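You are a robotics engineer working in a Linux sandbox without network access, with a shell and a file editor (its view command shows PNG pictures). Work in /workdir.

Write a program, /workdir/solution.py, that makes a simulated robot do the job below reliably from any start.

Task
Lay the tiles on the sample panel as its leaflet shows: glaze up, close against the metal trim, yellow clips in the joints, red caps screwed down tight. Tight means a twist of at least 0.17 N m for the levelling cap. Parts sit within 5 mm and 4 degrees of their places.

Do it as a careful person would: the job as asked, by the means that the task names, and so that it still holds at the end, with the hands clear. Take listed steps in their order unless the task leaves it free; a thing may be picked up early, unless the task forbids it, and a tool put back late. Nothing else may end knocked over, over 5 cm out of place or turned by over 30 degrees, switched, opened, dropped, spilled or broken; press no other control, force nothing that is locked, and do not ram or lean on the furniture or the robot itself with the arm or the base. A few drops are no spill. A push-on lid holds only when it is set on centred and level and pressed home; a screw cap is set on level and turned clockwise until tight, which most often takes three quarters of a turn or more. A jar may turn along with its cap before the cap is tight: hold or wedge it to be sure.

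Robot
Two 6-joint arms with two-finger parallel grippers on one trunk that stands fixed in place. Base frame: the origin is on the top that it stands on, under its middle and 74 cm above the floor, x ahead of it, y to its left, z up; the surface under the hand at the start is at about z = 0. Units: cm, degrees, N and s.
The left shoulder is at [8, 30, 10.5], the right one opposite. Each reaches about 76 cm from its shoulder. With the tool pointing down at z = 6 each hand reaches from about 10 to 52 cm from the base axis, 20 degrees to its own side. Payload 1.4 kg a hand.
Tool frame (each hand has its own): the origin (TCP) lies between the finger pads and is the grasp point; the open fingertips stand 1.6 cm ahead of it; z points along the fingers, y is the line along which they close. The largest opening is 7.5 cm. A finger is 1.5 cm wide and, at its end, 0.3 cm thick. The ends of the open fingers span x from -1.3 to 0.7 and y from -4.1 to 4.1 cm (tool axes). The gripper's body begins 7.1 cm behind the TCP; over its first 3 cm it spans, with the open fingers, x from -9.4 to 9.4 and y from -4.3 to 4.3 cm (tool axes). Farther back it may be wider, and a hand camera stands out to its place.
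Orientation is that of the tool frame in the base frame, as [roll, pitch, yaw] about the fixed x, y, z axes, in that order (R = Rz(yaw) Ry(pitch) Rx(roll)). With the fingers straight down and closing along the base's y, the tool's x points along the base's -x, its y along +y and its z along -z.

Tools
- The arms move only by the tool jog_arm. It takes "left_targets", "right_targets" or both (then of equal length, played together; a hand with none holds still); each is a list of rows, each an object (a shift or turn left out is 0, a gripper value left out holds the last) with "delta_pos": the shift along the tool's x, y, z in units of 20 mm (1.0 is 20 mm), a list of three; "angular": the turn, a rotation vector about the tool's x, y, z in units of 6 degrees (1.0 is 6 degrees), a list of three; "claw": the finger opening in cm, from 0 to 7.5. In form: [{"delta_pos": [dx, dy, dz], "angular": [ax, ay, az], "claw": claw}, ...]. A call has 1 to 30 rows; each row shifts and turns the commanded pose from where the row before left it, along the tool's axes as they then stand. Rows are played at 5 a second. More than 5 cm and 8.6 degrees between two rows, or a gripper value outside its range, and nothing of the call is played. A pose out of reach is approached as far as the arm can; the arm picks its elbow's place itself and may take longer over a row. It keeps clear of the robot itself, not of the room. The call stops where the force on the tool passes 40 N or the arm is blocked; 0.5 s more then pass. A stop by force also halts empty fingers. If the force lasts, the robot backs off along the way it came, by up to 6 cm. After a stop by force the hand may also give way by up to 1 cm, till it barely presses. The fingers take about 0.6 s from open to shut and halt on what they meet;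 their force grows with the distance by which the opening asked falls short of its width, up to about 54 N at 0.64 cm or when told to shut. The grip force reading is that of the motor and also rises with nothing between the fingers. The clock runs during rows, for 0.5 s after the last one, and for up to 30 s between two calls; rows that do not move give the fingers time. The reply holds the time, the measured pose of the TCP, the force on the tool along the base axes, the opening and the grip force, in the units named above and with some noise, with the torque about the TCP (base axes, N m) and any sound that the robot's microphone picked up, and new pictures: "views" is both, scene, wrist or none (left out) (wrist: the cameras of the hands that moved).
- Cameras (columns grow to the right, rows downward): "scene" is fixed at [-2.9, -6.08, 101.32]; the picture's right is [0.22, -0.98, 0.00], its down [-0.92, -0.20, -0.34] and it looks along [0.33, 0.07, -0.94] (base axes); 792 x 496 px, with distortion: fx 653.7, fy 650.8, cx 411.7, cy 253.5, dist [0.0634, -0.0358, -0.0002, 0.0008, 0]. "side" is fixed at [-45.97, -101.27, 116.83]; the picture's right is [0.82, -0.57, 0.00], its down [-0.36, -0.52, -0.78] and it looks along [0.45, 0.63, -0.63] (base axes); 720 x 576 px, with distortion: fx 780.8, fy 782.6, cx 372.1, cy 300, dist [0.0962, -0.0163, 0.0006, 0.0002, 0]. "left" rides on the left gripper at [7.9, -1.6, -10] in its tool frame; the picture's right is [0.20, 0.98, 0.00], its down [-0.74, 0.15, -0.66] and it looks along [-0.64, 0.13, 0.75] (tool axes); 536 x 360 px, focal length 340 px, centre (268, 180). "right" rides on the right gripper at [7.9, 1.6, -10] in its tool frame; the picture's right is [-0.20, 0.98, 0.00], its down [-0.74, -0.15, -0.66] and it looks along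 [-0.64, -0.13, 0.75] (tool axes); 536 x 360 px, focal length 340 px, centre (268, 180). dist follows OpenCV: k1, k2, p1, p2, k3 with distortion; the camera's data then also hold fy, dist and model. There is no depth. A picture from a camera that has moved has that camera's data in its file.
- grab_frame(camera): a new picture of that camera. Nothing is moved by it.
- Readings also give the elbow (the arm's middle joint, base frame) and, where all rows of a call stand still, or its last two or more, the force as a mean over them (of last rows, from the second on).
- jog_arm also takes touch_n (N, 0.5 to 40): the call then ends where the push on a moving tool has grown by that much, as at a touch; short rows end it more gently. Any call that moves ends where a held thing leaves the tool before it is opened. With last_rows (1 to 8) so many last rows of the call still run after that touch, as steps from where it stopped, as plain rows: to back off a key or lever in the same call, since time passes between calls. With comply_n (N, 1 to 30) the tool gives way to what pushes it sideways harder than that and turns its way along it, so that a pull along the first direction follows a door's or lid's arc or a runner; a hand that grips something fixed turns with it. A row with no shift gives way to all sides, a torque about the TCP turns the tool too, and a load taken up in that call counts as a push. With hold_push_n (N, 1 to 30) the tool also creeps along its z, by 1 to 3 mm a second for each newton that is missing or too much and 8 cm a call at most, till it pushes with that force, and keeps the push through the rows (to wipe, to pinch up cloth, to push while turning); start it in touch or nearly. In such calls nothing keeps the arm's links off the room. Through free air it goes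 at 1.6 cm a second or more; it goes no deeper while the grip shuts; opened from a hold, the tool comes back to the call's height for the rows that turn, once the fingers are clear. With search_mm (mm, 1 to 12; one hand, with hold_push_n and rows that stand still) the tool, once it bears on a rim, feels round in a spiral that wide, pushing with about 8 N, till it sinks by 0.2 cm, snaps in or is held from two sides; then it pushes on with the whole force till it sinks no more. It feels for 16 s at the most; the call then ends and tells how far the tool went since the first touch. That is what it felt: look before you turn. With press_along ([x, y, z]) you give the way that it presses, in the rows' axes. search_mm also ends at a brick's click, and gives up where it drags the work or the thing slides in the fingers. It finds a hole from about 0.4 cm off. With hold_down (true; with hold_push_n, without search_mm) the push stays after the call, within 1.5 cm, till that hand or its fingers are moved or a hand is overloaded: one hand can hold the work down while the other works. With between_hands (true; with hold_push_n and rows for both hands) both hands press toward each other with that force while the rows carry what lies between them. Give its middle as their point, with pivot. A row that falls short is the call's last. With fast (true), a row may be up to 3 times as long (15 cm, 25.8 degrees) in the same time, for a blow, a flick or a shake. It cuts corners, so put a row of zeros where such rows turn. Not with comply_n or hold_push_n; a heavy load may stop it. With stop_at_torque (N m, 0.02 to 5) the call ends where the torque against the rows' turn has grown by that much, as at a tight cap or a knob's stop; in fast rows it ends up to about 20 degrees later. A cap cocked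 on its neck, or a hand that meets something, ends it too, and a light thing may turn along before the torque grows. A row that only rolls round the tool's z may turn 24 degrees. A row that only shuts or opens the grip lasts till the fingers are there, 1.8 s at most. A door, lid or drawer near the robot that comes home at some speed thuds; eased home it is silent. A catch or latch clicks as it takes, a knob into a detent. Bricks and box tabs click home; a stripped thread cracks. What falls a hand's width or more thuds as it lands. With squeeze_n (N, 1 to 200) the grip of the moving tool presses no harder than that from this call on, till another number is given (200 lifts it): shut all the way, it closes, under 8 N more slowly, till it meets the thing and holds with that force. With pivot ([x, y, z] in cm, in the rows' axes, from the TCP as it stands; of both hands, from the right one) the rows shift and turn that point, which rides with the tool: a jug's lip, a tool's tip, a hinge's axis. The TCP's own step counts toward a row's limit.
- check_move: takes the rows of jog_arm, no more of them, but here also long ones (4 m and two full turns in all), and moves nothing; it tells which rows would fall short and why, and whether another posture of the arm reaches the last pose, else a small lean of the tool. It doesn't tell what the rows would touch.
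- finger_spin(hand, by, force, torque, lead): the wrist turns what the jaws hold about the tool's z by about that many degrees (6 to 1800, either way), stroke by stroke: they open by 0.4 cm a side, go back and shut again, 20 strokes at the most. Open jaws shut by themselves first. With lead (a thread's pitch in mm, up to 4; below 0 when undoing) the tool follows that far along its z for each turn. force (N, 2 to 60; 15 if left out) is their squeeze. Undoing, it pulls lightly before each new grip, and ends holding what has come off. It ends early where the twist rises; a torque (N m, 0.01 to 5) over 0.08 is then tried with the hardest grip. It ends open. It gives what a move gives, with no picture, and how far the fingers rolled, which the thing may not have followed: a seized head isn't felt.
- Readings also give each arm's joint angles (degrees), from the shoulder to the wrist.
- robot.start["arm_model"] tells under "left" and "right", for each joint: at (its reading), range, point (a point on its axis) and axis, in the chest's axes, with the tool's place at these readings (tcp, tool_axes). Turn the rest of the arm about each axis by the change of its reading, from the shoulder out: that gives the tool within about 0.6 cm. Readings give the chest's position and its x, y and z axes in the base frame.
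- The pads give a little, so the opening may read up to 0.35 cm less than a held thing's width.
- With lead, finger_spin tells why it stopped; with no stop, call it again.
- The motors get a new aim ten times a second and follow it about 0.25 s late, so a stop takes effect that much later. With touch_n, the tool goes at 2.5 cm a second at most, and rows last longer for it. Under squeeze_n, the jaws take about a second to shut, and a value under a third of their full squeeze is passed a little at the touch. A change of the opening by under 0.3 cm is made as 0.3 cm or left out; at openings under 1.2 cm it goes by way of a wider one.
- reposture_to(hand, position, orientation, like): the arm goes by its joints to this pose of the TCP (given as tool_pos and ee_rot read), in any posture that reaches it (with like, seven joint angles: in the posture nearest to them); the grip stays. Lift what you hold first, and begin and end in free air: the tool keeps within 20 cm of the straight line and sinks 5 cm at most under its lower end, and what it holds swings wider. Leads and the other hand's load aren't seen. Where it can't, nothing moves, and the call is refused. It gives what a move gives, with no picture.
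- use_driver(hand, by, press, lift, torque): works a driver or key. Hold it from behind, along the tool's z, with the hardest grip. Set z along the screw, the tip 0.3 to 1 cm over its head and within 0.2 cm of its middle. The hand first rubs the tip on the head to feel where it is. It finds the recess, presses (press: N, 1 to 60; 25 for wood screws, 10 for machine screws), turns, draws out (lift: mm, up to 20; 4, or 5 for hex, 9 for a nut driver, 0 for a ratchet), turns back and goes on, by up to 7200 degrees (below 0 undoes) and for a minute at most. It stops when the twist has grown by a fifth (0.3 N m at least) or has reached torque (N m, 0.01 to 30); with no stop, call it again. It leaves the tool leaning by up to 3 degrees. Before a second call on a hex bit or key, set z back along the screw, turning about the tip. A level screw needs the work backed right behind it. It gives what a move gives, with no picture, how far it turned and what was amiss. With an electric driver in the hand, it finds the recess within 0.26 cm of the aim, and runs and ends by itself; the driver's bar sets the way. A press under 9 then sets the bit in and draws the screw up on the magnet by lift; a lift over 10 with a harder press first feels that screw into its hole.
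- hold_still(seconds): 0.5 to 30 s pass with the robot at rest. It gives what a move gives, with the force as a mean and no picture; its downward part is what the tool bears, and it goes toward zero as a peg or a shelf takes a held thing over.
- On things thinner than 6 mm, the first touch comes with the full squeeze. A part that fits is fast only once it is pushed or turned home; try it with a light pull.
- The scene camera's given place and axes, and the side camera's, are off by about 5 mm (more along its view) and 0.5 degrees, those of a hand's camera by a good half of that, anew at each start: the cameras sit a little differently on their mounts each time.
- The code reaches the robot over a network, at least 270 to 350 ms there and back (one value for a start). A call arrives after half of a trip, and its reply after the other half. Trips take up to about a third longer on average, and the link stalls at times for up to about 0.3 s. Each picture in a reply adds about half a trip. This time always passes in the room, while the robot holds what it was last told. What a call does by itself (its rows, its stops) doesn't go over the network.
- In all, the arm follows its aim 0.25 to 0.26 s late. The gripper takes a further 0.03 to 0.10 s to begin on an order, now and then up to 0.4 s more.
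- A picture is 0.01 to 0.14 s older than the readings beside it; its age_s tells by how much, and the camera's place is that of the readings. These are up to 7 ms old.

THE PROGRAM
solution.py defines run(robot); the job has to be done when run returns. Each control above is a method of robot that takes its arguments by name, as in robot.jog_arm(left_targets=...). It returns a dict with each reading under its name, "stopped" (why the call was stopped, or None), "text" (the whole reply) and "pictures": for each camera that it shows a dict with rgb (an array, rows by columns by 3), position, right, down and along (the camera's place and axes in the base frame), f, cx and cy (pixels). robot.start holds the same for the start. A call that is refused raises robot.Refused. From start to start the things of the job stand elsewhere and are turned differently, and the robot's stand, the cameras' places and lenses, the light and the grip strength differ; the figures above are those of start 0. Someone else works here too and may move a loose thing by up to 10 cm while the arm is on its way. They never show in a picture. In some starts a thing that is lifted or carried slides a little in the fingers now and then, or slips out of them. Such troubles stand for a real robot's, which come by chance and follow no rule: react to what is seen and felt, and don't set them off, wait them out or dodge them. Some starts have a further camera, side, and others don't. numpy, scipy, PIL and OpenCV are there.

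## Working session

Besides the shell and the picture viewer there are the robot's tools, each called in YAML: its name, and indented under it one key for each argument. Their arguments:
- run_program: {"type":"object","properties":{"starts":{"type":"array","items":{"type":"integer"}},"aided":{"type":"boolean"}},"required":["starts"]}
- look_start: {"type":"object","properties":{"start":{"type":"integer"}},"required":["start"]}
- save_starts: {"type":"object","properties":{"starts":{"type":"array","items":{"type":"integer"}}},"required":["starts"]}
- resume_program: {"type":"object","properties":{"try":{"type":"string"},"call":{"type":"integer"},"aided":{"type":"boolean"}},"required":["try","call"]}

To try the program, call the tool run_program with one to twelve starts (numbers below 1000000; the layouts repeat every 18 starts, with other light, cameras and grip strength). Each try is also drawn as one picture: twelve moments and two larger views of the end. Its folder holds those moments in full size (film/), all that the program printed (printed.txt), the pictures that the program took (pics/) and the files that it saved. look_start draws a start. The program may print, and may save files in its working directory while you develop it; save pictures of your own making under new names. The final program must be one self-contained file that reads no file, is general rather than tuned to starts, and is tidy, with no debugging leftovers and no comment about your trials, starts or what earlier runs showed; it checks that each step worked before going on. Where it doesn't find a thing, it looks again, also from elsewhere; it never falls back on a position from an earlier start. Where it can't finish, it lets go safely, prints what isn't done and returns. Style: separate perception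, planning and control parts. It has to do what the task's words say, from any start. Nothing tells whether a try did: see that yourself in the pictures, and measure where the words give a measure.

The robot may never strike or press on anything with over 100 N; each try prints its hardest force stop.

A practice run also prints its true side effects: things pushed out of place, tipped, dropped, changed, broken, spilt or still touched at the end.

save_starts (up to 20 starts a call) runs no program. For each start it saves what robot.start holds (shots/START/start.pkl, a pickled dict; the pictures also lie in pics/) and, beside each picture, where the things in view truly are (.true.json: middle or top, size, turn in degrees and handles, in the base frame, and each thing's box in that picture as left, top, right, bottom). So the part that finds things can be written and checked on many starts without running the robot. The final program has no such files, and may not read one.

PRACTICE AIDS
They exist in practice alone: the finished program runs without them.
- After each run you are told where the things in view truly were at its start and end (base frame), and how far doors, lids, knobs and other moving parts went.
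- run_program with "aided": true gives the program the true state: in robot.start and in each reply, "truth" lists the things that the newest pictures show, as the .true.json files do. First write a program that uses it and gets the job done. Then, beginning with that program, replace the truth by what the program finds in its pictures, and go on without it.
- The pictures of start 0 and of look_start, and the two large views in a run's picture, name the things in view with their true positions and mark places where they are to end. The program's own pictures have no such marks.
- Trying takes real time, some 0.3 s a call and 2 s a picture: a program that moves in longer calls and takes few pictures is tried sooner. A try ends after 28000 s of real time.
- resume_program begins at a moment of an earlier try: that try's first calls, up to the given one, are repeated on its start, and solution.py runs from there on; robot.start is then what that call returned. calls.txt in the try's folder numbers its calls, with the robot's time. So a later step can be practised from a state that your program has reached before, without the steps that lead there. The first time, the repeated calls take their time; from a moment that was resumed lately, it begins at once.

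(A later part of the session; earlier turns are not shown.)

View /workdir/dev/m.png

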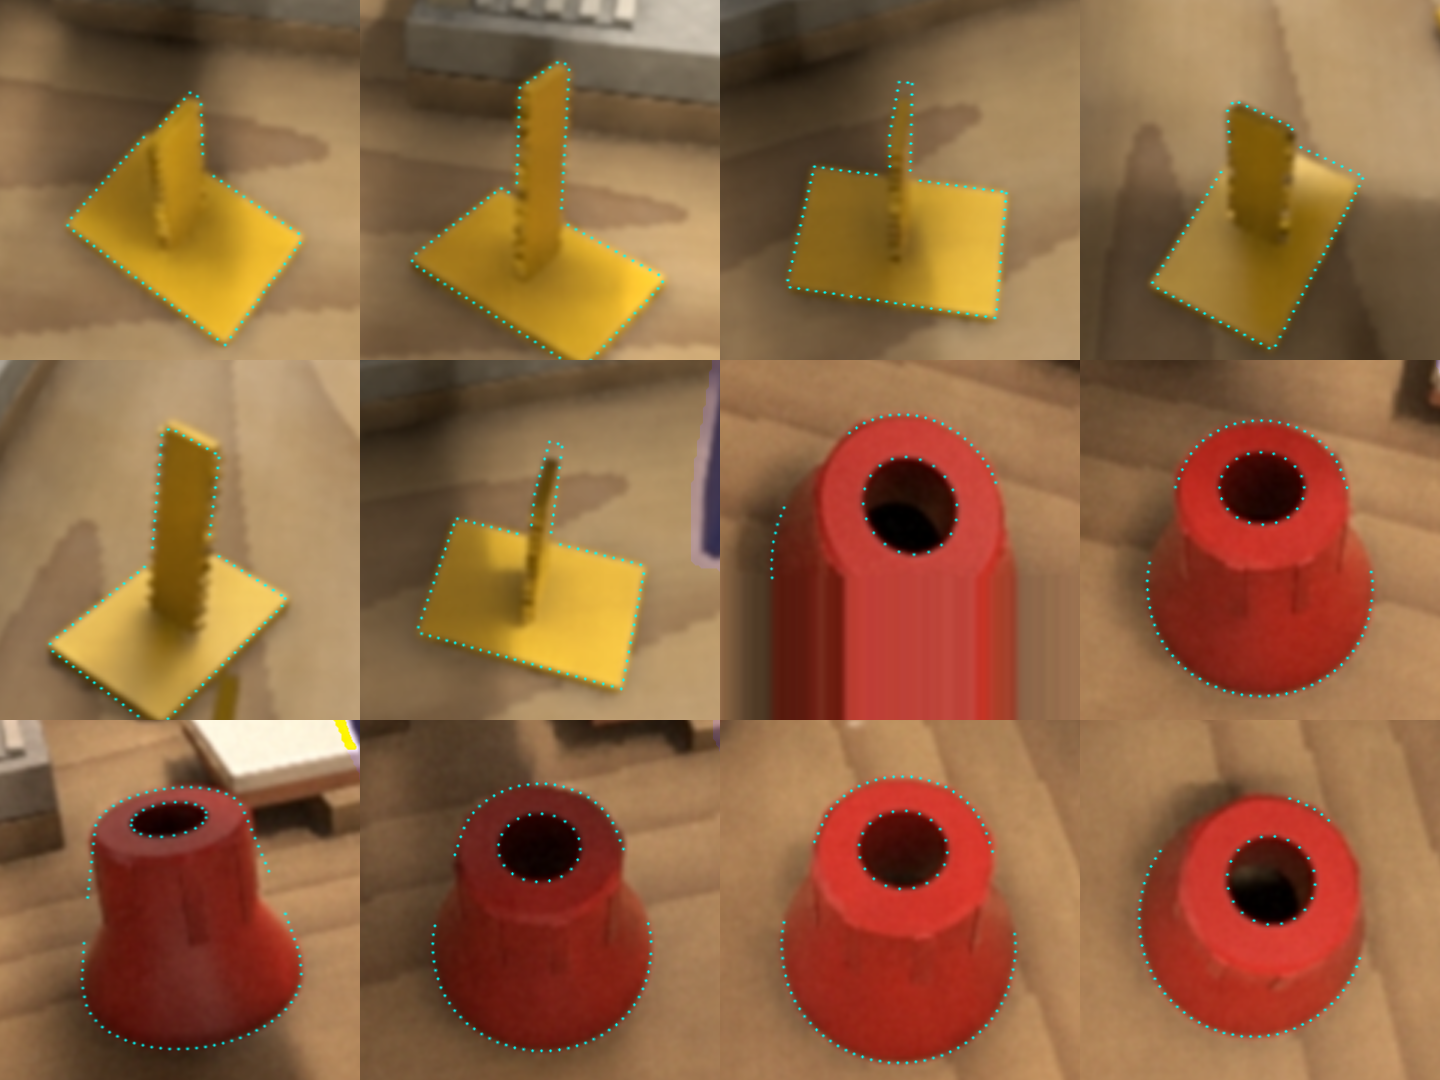

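```bash
cd /workdir && ls -la . dev src runs && wc -l src/*.py
```

```text
.:
total 44
drwxr-xr-x  8 agent agent 4096 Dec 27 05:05 .
drwxr-xr-x 22 root  root  4096 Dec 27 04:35 ..
drwxr-xr-x  2 agent agent 4096 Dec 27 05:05 dev
drwxr-xr-x  2 agent agent 4096 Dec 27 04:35 pics
drwxr-xr-x  6 agent agent 4096 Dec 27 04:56 runs
drwxr-xr-x 20 agent agent 4096 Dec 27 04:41 shots
-rw-r--r--  1 agent agent 5264 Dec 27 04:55 solution.py
drwxr-xr-x  2 agent agent 4096 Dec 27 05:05 src
drwxr-xr-x  3 agent agent 4096 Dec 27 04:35 start0

dev:
total 19312
drwxr-xr-x 2 agent agent    4096 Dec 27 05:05 .
drwxr-xr-x 8 agent agent    4096 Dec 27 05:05 ..
-rw-r--r-- 1 agent agent    7452 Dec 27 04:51 ba.py
-rw-r--r-- 1 agent agent    5534 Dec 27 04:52 ba0.pkl
-rw-r--r-- 1 agent agent    5602 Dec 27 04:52 ba1.pkl
-rw-r--r-- 1 agent agent    1713 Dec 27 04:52 ba2.py
-rw-r--r-- 1 agent agent    3804 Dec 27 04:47 base0.py
-rw-r--r-- 1 agent agent     635 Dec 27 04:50 crop.py
-rw-r--r-- 1 agent agent    6280 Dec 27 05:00 fing.pkl
-rw-r--r-- 1 agent agent    1692 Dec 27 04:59 fing.py
-rw-r--r-- 1 agent agent    3915 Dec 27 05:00 fing2.py
-rw-r--r-- 1 agent agent    1187 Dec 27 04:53 kfit.py
-rw-r--r-- 1 agent agent    1839 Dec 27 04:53 kfit2.py
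-rw-r--r-- 1 agent agent    2286 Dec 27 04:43 kin.py
-rw-r--r-- 1 agent agent 1647545 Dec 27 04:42 l15.png
-rw-r--r-- 1 agent agent    1203 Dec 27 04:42 leaf.py
-rw-r--r-- 1 agent agent 2825260 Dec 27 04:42 leafs.png
-rw-r--r-- 1 agent agent    1226 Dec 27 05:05 lib.py
-rw-r--r-- 1 agent agent 1338194 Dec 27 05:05 m.png
-rw-r--r-- 1 agent agent 2479616 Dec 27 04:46 m2.png
-rw-r--r-- 1 agent agent     582 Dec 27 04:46 mont.py
-rw-r--r-- 1 agent agent 3740319 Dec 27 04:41 mont0.png
-rw-r--r-- 1 agent agent 3775037 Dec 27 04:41 mont1.png
-rw-r--r-- 1 agent agent 3852045 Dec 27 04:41 mont2.png
-rw-r--r-- 1 agent agent    2913 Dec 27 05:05 shape.py
-rw-r--r-- 1 agent agent     255 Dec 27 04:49 t.py
-rw-r--r-- 1 agent agent     618 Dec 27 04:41 tab.py
-rw-r--r-- 1 agent agent    1539 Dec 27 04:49 u.py

runs:
total 24
drwxr-xr-x 6 agent agent 4096 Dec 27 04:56 .
drwxr-xr-x 8 agent agent 4096 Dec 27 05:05 ..
drwxr-xr-x 3 agent agent 4096 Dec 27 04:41 002_start1
drwxr-xr-x 4 agent agent 4096 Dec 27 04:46 003_start0
drwxr-xr-x 4 agent agent 4096 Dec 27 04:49 004_start0
drwxr-xr-x 4 agent agent 4096 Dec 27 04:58 005_start0

src:
total 36
drwxr-xr-x 2 agent agent  4096 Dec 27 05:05 .
drwxr-xr-x 8 agent agent  4096 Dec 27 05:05 ..
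-rw-r--r-- 1 agent agent  6134 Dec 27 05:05 10_geometry.py
-rw-r--r-- 1 agent agent  2644 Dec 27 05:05 20_kit.py
-rw-r--r-- 1 agent agent 13154 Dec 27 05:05 30_vision.py
  167 src/10_geometry.py
   52 src/20_kit.py
  265 src/30_vision.py
  484 total
```

```bash
cd /workdir && cat src/10_geometry.py src/20_kit.py
```

```text
"""Lays the tiles, levelling clips and caps on the sample panel as its leaflet shows.

Parts: geometry, the kit, perception, state estimation, planning, control, the job.
Lengths are in cm, and a pose is a 4 x 4 matrix in the base frame.
"""
import itertools

import cv2
import numpy as np

# ======================================================================================
# Geometry
# ======================================================================================

DEG = np.pi / 180
EX, EY, EZ = np.eye(3)
HANDS = ("left", "right")
SIDE = {"left": 1, "right": -1}
inv = np.linalg.inv
norm = np.linalg.norm


def unit(v):
    v = np.asarray(v, float)
    return v / np.maximum(norm(v, axis=-1, keepdims=True), 1e-12)


def rotation(vector):
    return cv2.Rodrigues(np.array(vector, float))[0]


def rotation_vector(matrix):
    skew = 0.5 * (matrix - matrix.T)[[2, 0, 1], [1, 2, 0]]
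    sine, cosine = norm(skew), 0.5 * (np.trace(matrix) - 1)
    if cosine < -0.99:
        return cv2.Rodrigues(np.array(matrix, float))[0].ravel()
    return skew * (np.arctan2(sine, cosine) / sine if sine > 1e-12 else 1.0)


def make_pose(position=(0, 0, 0), turn=np.eye(3)):
    pose = np.eye(4)
    pose[:3, :3], pose[:3, 3] = turn, position
    return pose


def flat_pose(position, yaw=0.0):
    return make_pose(position, rotation(yaw * EZ))


def squared_up(matrix):
    left, _, right = np.linalg.svd(np.asarray(matrix, float))
    return left @ right


def apply(pose, points):
    return np.asarray(points, float) @ pose[:3, :3].T + pose[:3, 3]


def shifted(pose, shift):
    return make_pose(pose[:3, 3] + shift, pose[:3, :3])


def nudged(pose, step):
    """The pose shifted by step[:3] and turned about its own origin by step[3:]."""
    return make_pose(pose[:3, 3] + step[:3], rotation(step[3:]) @ pose[:3, :3])


def step_between(first, second):
    return np.r_[second[:3, 3] - first[:3, 3], rotation_vector(second[:3, :3] @ first[:3, :3].T)]


def yaw_of(pose):
    return np.arctan2(pose[1, 0] - pose[0, 1], pose[0, 0] + pose[1, 1])


def tilt_of(pose):
    return np.arccos(np.clip(pose[2, 2], -1, 1))


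def turn_onto(first, second):
    """The shortest rotation that takes one direction to another."""
    axis = np.cross(unit(first), unit(second))
    return rotation(unit(axis) * np.arctan2(norm(axis), unit(first) @ unit(second)))


def spread(shift, turn):
    """The covariance of a pose from its deviations along and about the three axes."""
    return np.diag(np.r_[np.broadcast_to(shift, 3), np.broadcast_to(turn, 3)] ** 2)


def box(low, high):
    return np.array(list(itertools.product(*zip(low, high))), float)


def ring(radius, height, count=40):
    angles = np.linspace(0, 2 * np.pi, count, endpoint=False)
    return np.c_[radius * np.cos(angles), radius * np.sin(angles), np.full(count, height)]


def along(first, second, count):
    """Points spread along a segment, and its direction at each."""
    first, second = np.array(first, float), np.array(second, float)
    share = (np.arange(count)[:, None] + 0.5) / count
    return first + share * (second - first), np.tile(unit(second - first), (count, 1))


class Chain:
    """The six joints of one arm (angles in radians)."""

    MARGIN = np.array([6, 6, 28, 3, 12, 5]) * DEG

    def __init__(self, start, hand):
        model = start["arm_model"][hand]
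        chest = make_pose(start["chest position"], squared_up(np.array(start["chest axes"]).T))
        self.used = [i for i, axis in enumerate(model["axis"]) if norm(axis) > 0.5]
        self.rest = np.array(model["at"])[self.used] * DEG
        self.low, self.high = (np.array(model["range"])[self.used] * DEG).T
        self.points = apply(chest, np.array(model["point"])[self.used])
        self.axes = unit(np.array(model["axis"])[self.used]) @ chest[:3, :3].T
        self.tool = chest @ make_pose(model["tcp"], squared_up(np.array(model["tool_axes"]).T))
        self.base = self.points[0]

    def forward(self, angles):
        """The tool's pose, and a point on each joint's axis with that axis."""
        turn, shift = np.eye(3), np.zeros(3)
        points, axes = np.empty((6, 3)), np.empty((6, 3))
        for i in range(6):
            points[i], axes[i] = turn @ self.points[i] + shift, turn @ self.axes[i]
            turn = turn @ rotation(self.axes[i] * (angles[i] - self.rest[i]))
            shift = points[i] - turn @ self.points[i]
        return make_pose(shift, turn) @ self.tool, points, axes

    @staticmethod
    def jacobian(pose, points, axes):
        arm = pose[:3, 3] - points
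        sweep = axes[:, [1, 2, 0]] * arm[:, [2, 0, 1]] - axes[:, [2, 0, 1]] * arm[:, [1, 2, 0]]
        return np.hstack([sweep, axes]).T

    def seed(self, pose):
        reach, rest = pose[:2, 3] - self.base[:2], self.tool[:2, 3] - self.base[:2]
        swing = np.arctan2(reach[1], reach[0]) - np.arctan2(rest[1], rest[0])
        roll = yaw_of(pose @ inv(self.tool)) - swing
        angles = self.rest.copy()
        angles[0] += swing * self.axes[0, 2]
        angles[5] += ((roll + np.pi) % (2 * np.pi) - np.pi) * self.axes[5, 2]
        return angles

    def inverse(self, pose, seed=None):
        """Joint angles for a pose with the elbow up, limits aside; None if it is too far."""
        angles = self.seed(pose) if seed is None else np.array(seed)
        weight = np.array([1, 1, 1, 20, 20, 20.0])
        for _ in range(25):
            now, points, axes = self.forward(angles)
            error = step_between(now, pose) * weight
            if norm(error) < 2e-3:
                return angles
            jacobian = self.jacobian(now, points, axes) * weight[:, None]
            change = np.linalg.solve(jacobian.T @ jacobian + 0.3 * np.eye(6), jacobian.T @ error)
            angles = angles + change * min(1, 0.45 / np.abs(change).max())
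            angles[2] = max(angles[2], self.low[2] + 0.7 * self.MARGIN[2])
        return None

    def slack(self, angles):
        """How far the joint nearest to its limit is from it."""
        return np.minimum(angles - self.low - self.MARGIN, self.high - np.minimum(self.MARGIN, 5 * DEG) - angles).min()


# ======================================================================================
# The kit and the gripper
# ======================================================================================

# The panel's frame: origin under the inner corner of the trim, at the height of the bench,
# x towards the far trim and y towards the left trim.
BOARD_TOP, SLAB_TOP, RIB_TOP, TRIM_TOP = 0.9, 3.19, 3.47, 4.4
PANEL_LOW, PANEL_HIGH = np.array([-18.6, -31.75, BOARD_TOP]), np.array([1.3, 1.25, SLAB_TOP])
PANEL_MIDDLE = np.r_[(PANEL_LOW + PANEL_HIGH)[:2] / 2, RIB_TOP]
BOARD_LOW, BOARD_HIGH = np.array([-27.7, -57.25, 0]), np.array([2.3, 26.75, BOARD_TOP])
TRIMS = (((0, -31.42, SLAB_TOP), (1, 1, TRIM_TOP)), ((-18.07, 0, SLAB_TOP), (1, 1, TRIM_TOP)))
RIB_ENDS, RIB_WIDTH = (-18.07, -0.08), 0.36
RIBS = np.concatenate([np.linspace(*group) for group in (
    (-0.28, -3.09, 5), (-6.08, -9.10, 5), (-12.08, -18.40, 8), (-21.39, -24.40, 5), (-27.40, -31.04, 6))])
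LANES = (-4.6, -10.6, -19.9, -25.9)

# Each part's frame has its origin in the middle of its underside, with z up.
TILE = np.array([5.0, 15.0, 0.85])
RACK_TOP, RACK_OFFSET = 1.75, 27.5
FOOT = np.array([3.6, 2.4, 0.15])
STEM = np.array([0.28, 1.0, 4.0])
CAP_HEIGHT, SKIRT_RADIUS, SKIRT_RIM, NECK_RADIUS, NECK_START, BORE_RADIUS = 3.0, 1.85, 0.3, 1.2, 1.5, 0.6
JOINT, TRIM_GAP = 0.3, 0.1


def standing(size):
    return np.array([-size[0] / 2, -size[1] / 2, 0]), np.array([size[0] / 2, size[1] / 2, size[2]])


CLIP_PIECES = (box(*standing(FOOT)), box(*standing(STEM)))
CAP_PIECES = (np.vstack([ring(SKIRT_RADIUS, 0), ring(SKIRT_RADIUS, SKIRT_RIM), ring(NECK_RADIUS, NECK_START)]),
              np.vstack([ring(NECK_RADIUS, NECK_START), ring(NECK_RADIUS, CAP_HEIGHT)]))

# A finger in the tool's frame, y counted outward from its pad: the corners of its outline
# as the hand's camera sees it, and its sections as (z, least x, thickness).
FINGERTIP = 1.5
FINGER_OUTLINE = np.array([(-3.74, 0.15, -2.13), (-0.62, -0.01, 1.40), (0.65, 0.02, 1.50),
                           (0.65, 0.29, 1.50), (0.66, 0.77, -1.21), (0.64, 2.07, -4.26)])
FINGER_SECTIONS = ((FINGERTIP, -0.62, 0.3), (-1.2, -2.95, 0.8), (-5.0, -6.3, 2.45), (-7.1, -8.0, 2.6))


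def finger_pieces(opening):
    """The convex pieces of both fingers."""
    pieces = []
    for side in (1, -1):
        corners = [np.array([(0.67, 0, z), (0.67, thick, z), (back, min(thick, 0.5), z), (back, 0, z)])
                   for z, back, thick in FINGER_SECTIONS]
        for lower, upper in zip(corners, corners[1:]):
            pieces.append((np.vstack([lower, upper]) + opening / 2 * EY) * (1, side, 1))
    return pieces
```

```bash
cd /workdir && cat src/30_vision.py
```

```text
# ======================================================================================
# Perception: pictures, edges and model fits
# ======================================================================================

def sample(image, pixels):
    """The image's values at any array of pixel positions; zero outside of it."""
    flat = pixels.reshape(-1, 2).astype(np.float32) - 0.5
    count = len(flat)
    flat = np.vstack([flat, np.zeros((1000 - count % 1000, 2), np.float32)]).reshape(-1, 1000, 2)
    values = cv2.remap(image, np.clip(flat, -9, 9999), None, cv2.INTER_LINEAR)
    return values.reshape((-1,) + image.shape[2:])[:count].reshape(pixels.shape[:-1] + image.shape[2:])


def ramp(values, low, high):
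    return np.clip((values - low) / (high - low), 0, 1).astype(np.float32)


class View:
    """One picture, its camera's pose, and the part of it that the gripper leaves free."""

    def __init__(self, picture):
        self.rgb = cv2.GaussianBlur(np.asarray(picture["rgb"], np.float32), (0, 0), 0.6)
        self.focal = np.array([picture["f"], picture.get("fy", picture["f"])])
        self.centre = np.array([picture["cx"], picture["cy"]])
        self.distortion = np.array(picture.get("dist", np.zeros(5)), float)
        axes = np.array([picture["right"], picture["down"], picture["along"]])
        self.pose = make_pose(picture["position"], squared_up(axes.T))
        self.free = np.ones(self.rgb.shape[:2], np.float32)
        self.log = np.log(self.rgb + 8)
        self.light = np.log(self.rgb.mean(2) + 8)
        self.channels = {"bright": self.light}

    def channel(self, name):
        """An image that is high where things have that colour."""
        if name not in self.channels:
            red, green, blue = self.log[..., 0], self.log[..., 1], self.log[..., 2]
            if name == "yellow":
                value = ramp(green - blue, 0.55, 1.05) * ramp(red - green, 0.62, 0.45) * ramp(red - green, -0.15, 0)
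            elif name == "red":
                value = ramp(red - green, 0.45, 0.85) * ramp(green - blue, 0.55, 0.35)
            else:
                value = ramp(green - red, -0.05, 0.3)
            self.channels[name] = value
        return self.channels[name]

    def project(self, points):
        local = (np.asarray(points, float) - self.pose[:3, 3]) @ self.pose[:3, :3]
        flat = local[..., :2] / np.maximum(local[..., 2:], 0.05)
        if self.distortion.any():
            square = np.minimum((flat ** 2).sum(-1, keepdims=True), 1.5)
            flat = flat * (1 + self.distortion[0] * square + self.distortion[1] * square ** 2)
        return flat * self.focal + self.centre

    def rays(self, pixels):
        seen = flat = (np.asarray(pixels, float) - self.centre) / self.focal
        for _ in range(4 if self.distortion.any() else 0):
            square = (flat ** 2).sum(-1, keepdims=True)
            flat = seen / (1 + self.distortion[0] * square + self.distortion[1] * square ** 2)
        return np.concatenate([flat, np.ones_like(flat[..., :1])], -1) @ self.pose[:3, :3].T

    def on_level(self, pixels, height):
        """Where the pixels' rays meet a level plane."""
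        rays = self.rays(pixels)
        return self.pose[:3, 3] + rays * (height - self.pose[2, 3]) / np.minimum(rays[..., 2:], -1e-3)

    def pixel_grid(self):
        rows, columns = np.indices(self.free.shape)
        return np.dstack([columns, rows]) + 0.5

    def cover(self, pieces, margin=0):
        """The mask of what these convex pieces cover."""
        mask = np.zeros(self.free.shape, np.uint8)
        for piece in pieces:
            pixels = np.clip(self.project(piece) - 0.5, -3000, 3000)
            cv2.fillConvexPoly(mask, cv2.convexHull(np.round(pixels * 8).astype(np.int32)), 1, shift=3)
        if margin:
            mask = cv2.dilate(mask, cv2.getStructuringElement(cv2.MORPH_ELLIPSE, (2 * margin + 1,) * 2))
        return mask > 0

    def mask_gripper(self, tool, opening):
        self.free[self.cover([apply(tool, piece) for piece in finger_pieces(opening)], 3)] = 0
        rays = self.rays(self.pixel_grid()) @ tool[:3, :3]
        self.free[np.arctan2(-rays[..., 0], rays[..., 2]) > 58 * DEG] = 0

    def shows(self, points):
        return sample(self.free, self.project(points)) > 0.99


def hidden(eye, points, boxes):
    """Which points lie behind or in one of the boxes, each a pose with two corners."""
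    behind = np.zeros(len(points), bool)
    for pose, low, high in boxes:
        back = inv(pose)
        start = apply(back, eye)
        way = apply(back, points) - start
        way[np.abs(way) < 1e-9] = 1e-9
        first, second = (np.asarray(low) - start) / way, (np.asarray(high) - start) / way
        enter, leave = np.minimum(first, second).max(1), np.maximum(first, second).min(1)
        behind |= (enter < leave) & (enter < 0.998) & (leave > 0)
    return behind


def outline(view, pose, pieces, spacing=4.0):
    """Points on the outline of a body made of convex pieces, with the body to their left."""
    pixels = [view.project(apply(pose, piece)) for piece in pieces]
    hulls = [cv2.convexHull(p.astype(np.float32), clockwise=True, returnPoints=False).ravel() for p in pixels]
    points, directions = [], []
    for i, (piece, seen, hull) in enumerate(zip(pieces, pixels, hulls)):
        following = np.roll(hull, -1)
        ends = np.r_[0, np.cumsum(norm(seen[following] - seen[hull], axis=1))]
        marks = np.arange(spacing / 2, ends[-1], max(spacing, ends[-1] / 200))
        side = np.searchsorted(ends, marks) - 1
        share = ((marks - ends[side]) / (ends[side + 1] - ends[side]))[:, None]
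        first, second = piece[hull[side]], piece[following[side]]
        here = first + share * (second - first)
        keep = np.ones(len(here), bool)
        for j, (other, other_hull) in enumerate(zip(pixels, hulls)):
            if j != i:
                corners = other[other_hull]
                way = unit(np.roll(corners, -1, 0) - corners)
                offsets = view.project(apply(pose, here))[:, None] - corners
                keep &= (offsets[..., 0] * way[:, 1] - offsets[..., 1] * way[:, 0]).min(1) < -2
        points.append(here[keep])
        directions.append(unit(second - first)[keep])
    return np.vstack(points), np.vstack(directions)


def find_edges(view, points, directions, cue, reach):
    """Seeks an edge across each point, within reach pixels. The cue's channel rises to the
    left of the direction; "any" takes every change of colour. Gives which points could be
    looked at, which of them have an edge, the edges' pixels, and their normals."""
    pixels = view.project(points)
    tangent = unit(view.project(points + 0.01 * directions) - pixels)
    normal = np.c_[tangent[:, 1], -tangent[:, 0]]
    offsets = np.arange(-np.ceil(reach) - 1.5, np.ceil(reach) + 1.6, 0.5)
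    grid = (pixels[:, None, None] + offsets[:, None, None] * normal[:, None, None]
            + np.array([-1.2, 0, 1.2])[:, None] * tangent[:, None, None])
    free = (sample(view.free, grid) > 0.99).all(2)
    free = free[:, 2:] & free[:, :-2]
    offsets = offsets[1:-1]
    looked = free[:, np.abs(offsets) <= 1.5].all(1)
    colours = sample(view.rgb, grid).mean(2)
    change = norm(colours[:, 2:] - colours[:, :-2], axis=2)
    if cue == "any":
        strength, least = change / (colours[:, 1:-1].mean(2) + 8), 0.035
    else:
        profile = sample(view.channel(cue), grid).mean(2)
        strength, least = profile[:, 2:] - profile[:, :-2], 0.018 if cue == "bright" else 0.08
    strength = strength * free
    rows, last = np.arange(len(points)), len(offsets) - 2
    best = np.clip((strength * np.exp(-0.5 * (offsets / reach) ** 2)).argmax(1), 1, last)
    found = looked & (strength[rows, best] > least)
    if cue == "bright":
        change = np.diff(colours.mean(2), axis=1)
        change = change[:, 1:] + change[:, :-1]
    for _ in range(3):
        before, here, after = (change[rows, best + k] for k in (-1, 0, 1))
        best = np.clip(best + (after > np.maximum(here, before)) - (before > np.maximum(here, after)), 1, last)
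    before, here, after = (change[rows, best + k] for k in (-1, 0, 1))
    found &= (here >= before) & (here >= after) & free[rows, best]
    distance = offsets[best] + np.clip(0.25 * (before - after) / np.minimum(before - 2 * here + after, -1e-9), -1, 1)
    return looked, found, pixels + distance[:, None] * normal, normal


class Fit:
    """A fitted pose with its covariance, and how many of the edges looked for agree with it."""

    def __init__(self, pose, covariance, agreed, looked):
        self.pose, self.covariance, self.agreed, self.looked = pose, covariance, agreed, looked
        self.share = agreed / max(looked, 1)


def fit_edges(views, edges, prior, covariance, blockers=(), start=None, reaches=(6, 4, 3, 2, 2), noise=1.0):
    """Fits a body's pose to the views. edges(view, pose) lists its (points, directions, cue)."""
    pose = prior if start is None else start
    stiffness = information = inv(covariance)
    agreed = looked = 0
    for reach in reaches:
        matches, looked = [], 0
        for view in views:
            for points, directions, cue in edges(view, pose):
                placed = apply(pose, points)
                keep = view.shows(placed) & ~hidden(view.pose[:3, 3], placed, blockers)
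                if keep.any():
                    seen, found, pixels, normals = find_edges(
                        view, placed[keep], directions[keep] @ pose[:3, :3].T, cue, reach)
                    matches.append((view, points[keep][found], pixels[found], normals[found]))
                    looked += seen.sum()
        for _ in range(3):
            information, pull, agreed = stiffness.copy(), stiffness @ step_between(pose, prior), 0
            for view, points, pixels, normals in matches:
                placed = apply(pose, points)
                here = view.project(placed)
                errors = ((pixels - here) * normals).sum(1)
                slope = np.stack([((view.project(placed + 1e-3 * axis) - here) * normals).sum(1) / 1e-3
                                  for axis in np.eye(3)], 1)
                jacobian = np.hstack([slope, np.cross(placed - pose[:3, 3], slope)])
                weights = 1 / (1 + (errors / (0.35 * reach)) ** 2) ** 1.5 / noise ** 2
                information += jacobian.T @ (jacobian * weights[:, None])
                pull += jacobian.T @ (weights * errors)
                agreed += (np.abs(errors) < 0.9).sum()
            pose = nudged(pose, np.linalg.solve(information, pull))
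    return Fit(pose, inv(information), int(agreed), int(looked))


def joined(segments):
    points, directions = zip(*(along(*segment) for segment in segments))
    return np.vstack(points), np.vstack(directions)


def circle_edge(radius, height, count):
    points = ring(radius, height, count)
    return points, unit(np.cross(EZ, points * (1, 1, 0)))


def rib_segments():
    half = RIB_WIDTH / 2
    for y in RIBS:
        yield (-17.9, y - half, RIB_TOP), (-0.5, y - half, RIB_TOP), 14
        yield (-0.5, y + half, RIB_TOP), (-17.9, y + half, RIB_TOP), 14
        yield (RIB_ENDS[0], y + 0.1, RIB_TOP), (RIB_ENDS[0], y - 0.1, RIB_TOP), 1
        yield (RIB_ENDS[1], y - 0.1, RIB_TOP), (RIB_ENDS[1], y + 0.1, RIB_TOP), 1


RIB_EDGES = joined(rib_segments())
RIM_EDGES = joined([
    ((0, -0.5, TRIM_TOP), (0, -31, TRIM_TOP), 40), ((1, 0.5, TRIM_TOP), (1, -31, TRIM_TOP), 40),
    ((-0.5, 0, TRIM_TOP), (-17.6, 0, TRIM_TOP), 25), ((0.5, 1, TRIM_TOP), (-17.6, 1, TRIM_TOP), 25),
    ((PANEL_LOW[0], 0.5, SLAB_TOP), (PANEL_LOW[0], -31.3, SLAB_TOP), 40),
    ((-18.2, PANEL_LOW[1], SLAB_TOP), (0.5, PANEL_LOW[1], SLAB_TOP), 25),
    ((-18.07, 0.2, TRIM_TOP), (-18.07, 0.8, TRIM_TOP), 2), ((0.2, -31.42, TRIM_TOP), (0.8, -31.42, TRIM_TOP), 2)])


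def panel_edges(view, pose):
    points, directions = RIB_EDGES
    placed = apply(pose, points)
    pixels = view.project(placed)
    tangent = unit(view.project(placed + 0.01 * directions @ pose[:3, :3].T) - pixels)
    across = view.project(placed + RIB_WIDTH * np.cross(EZ, directions) @ pose[:3, :3].T) - pixels
    wide = np.abs(across[:, 0] * tangent[:, 1] - across[:, 1] * tangent[:, 0]) > 2.8
    return [(points[wide], directions[wide], "bright"), (*RIM_EDGES, "any")]


def clip_edges(view, pose):
    return [(*outline(view, pose, CLIP_PIECES, 3.0), "yellow")]


def cap_edges(view, pose):
    edges = [(*outline(view, pose, CAP_PIECES, 3.0), "red")]
    if unit(view.pose[:3, 3] - apply(pose, CAP_HEIGHT * EZ)) @ pose[:3, 2] > 0.35:
        points, directions = circle_edge(BORE_RADIUS, CAP_HEIGHT, 20)
        edges.append((points, -directions, "bright"))
    return edges


def finger_edges(opening):
    segments = []
    for side in (1, -1):
        corners = (FINGER_OUTLINE + opening / 2 * EY) * (1, side, 1)
        for first, second, count, trim in zip(corners, corners[1:], (16, 6, 1, 10, 12), (0.08, 0.15, 0.3, 0.1, 0.1)):
            ends = first + trim * (second - first), second + trim * (first - second)
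            segments.append((*ends[::side], count))
    return joined(segments)
```

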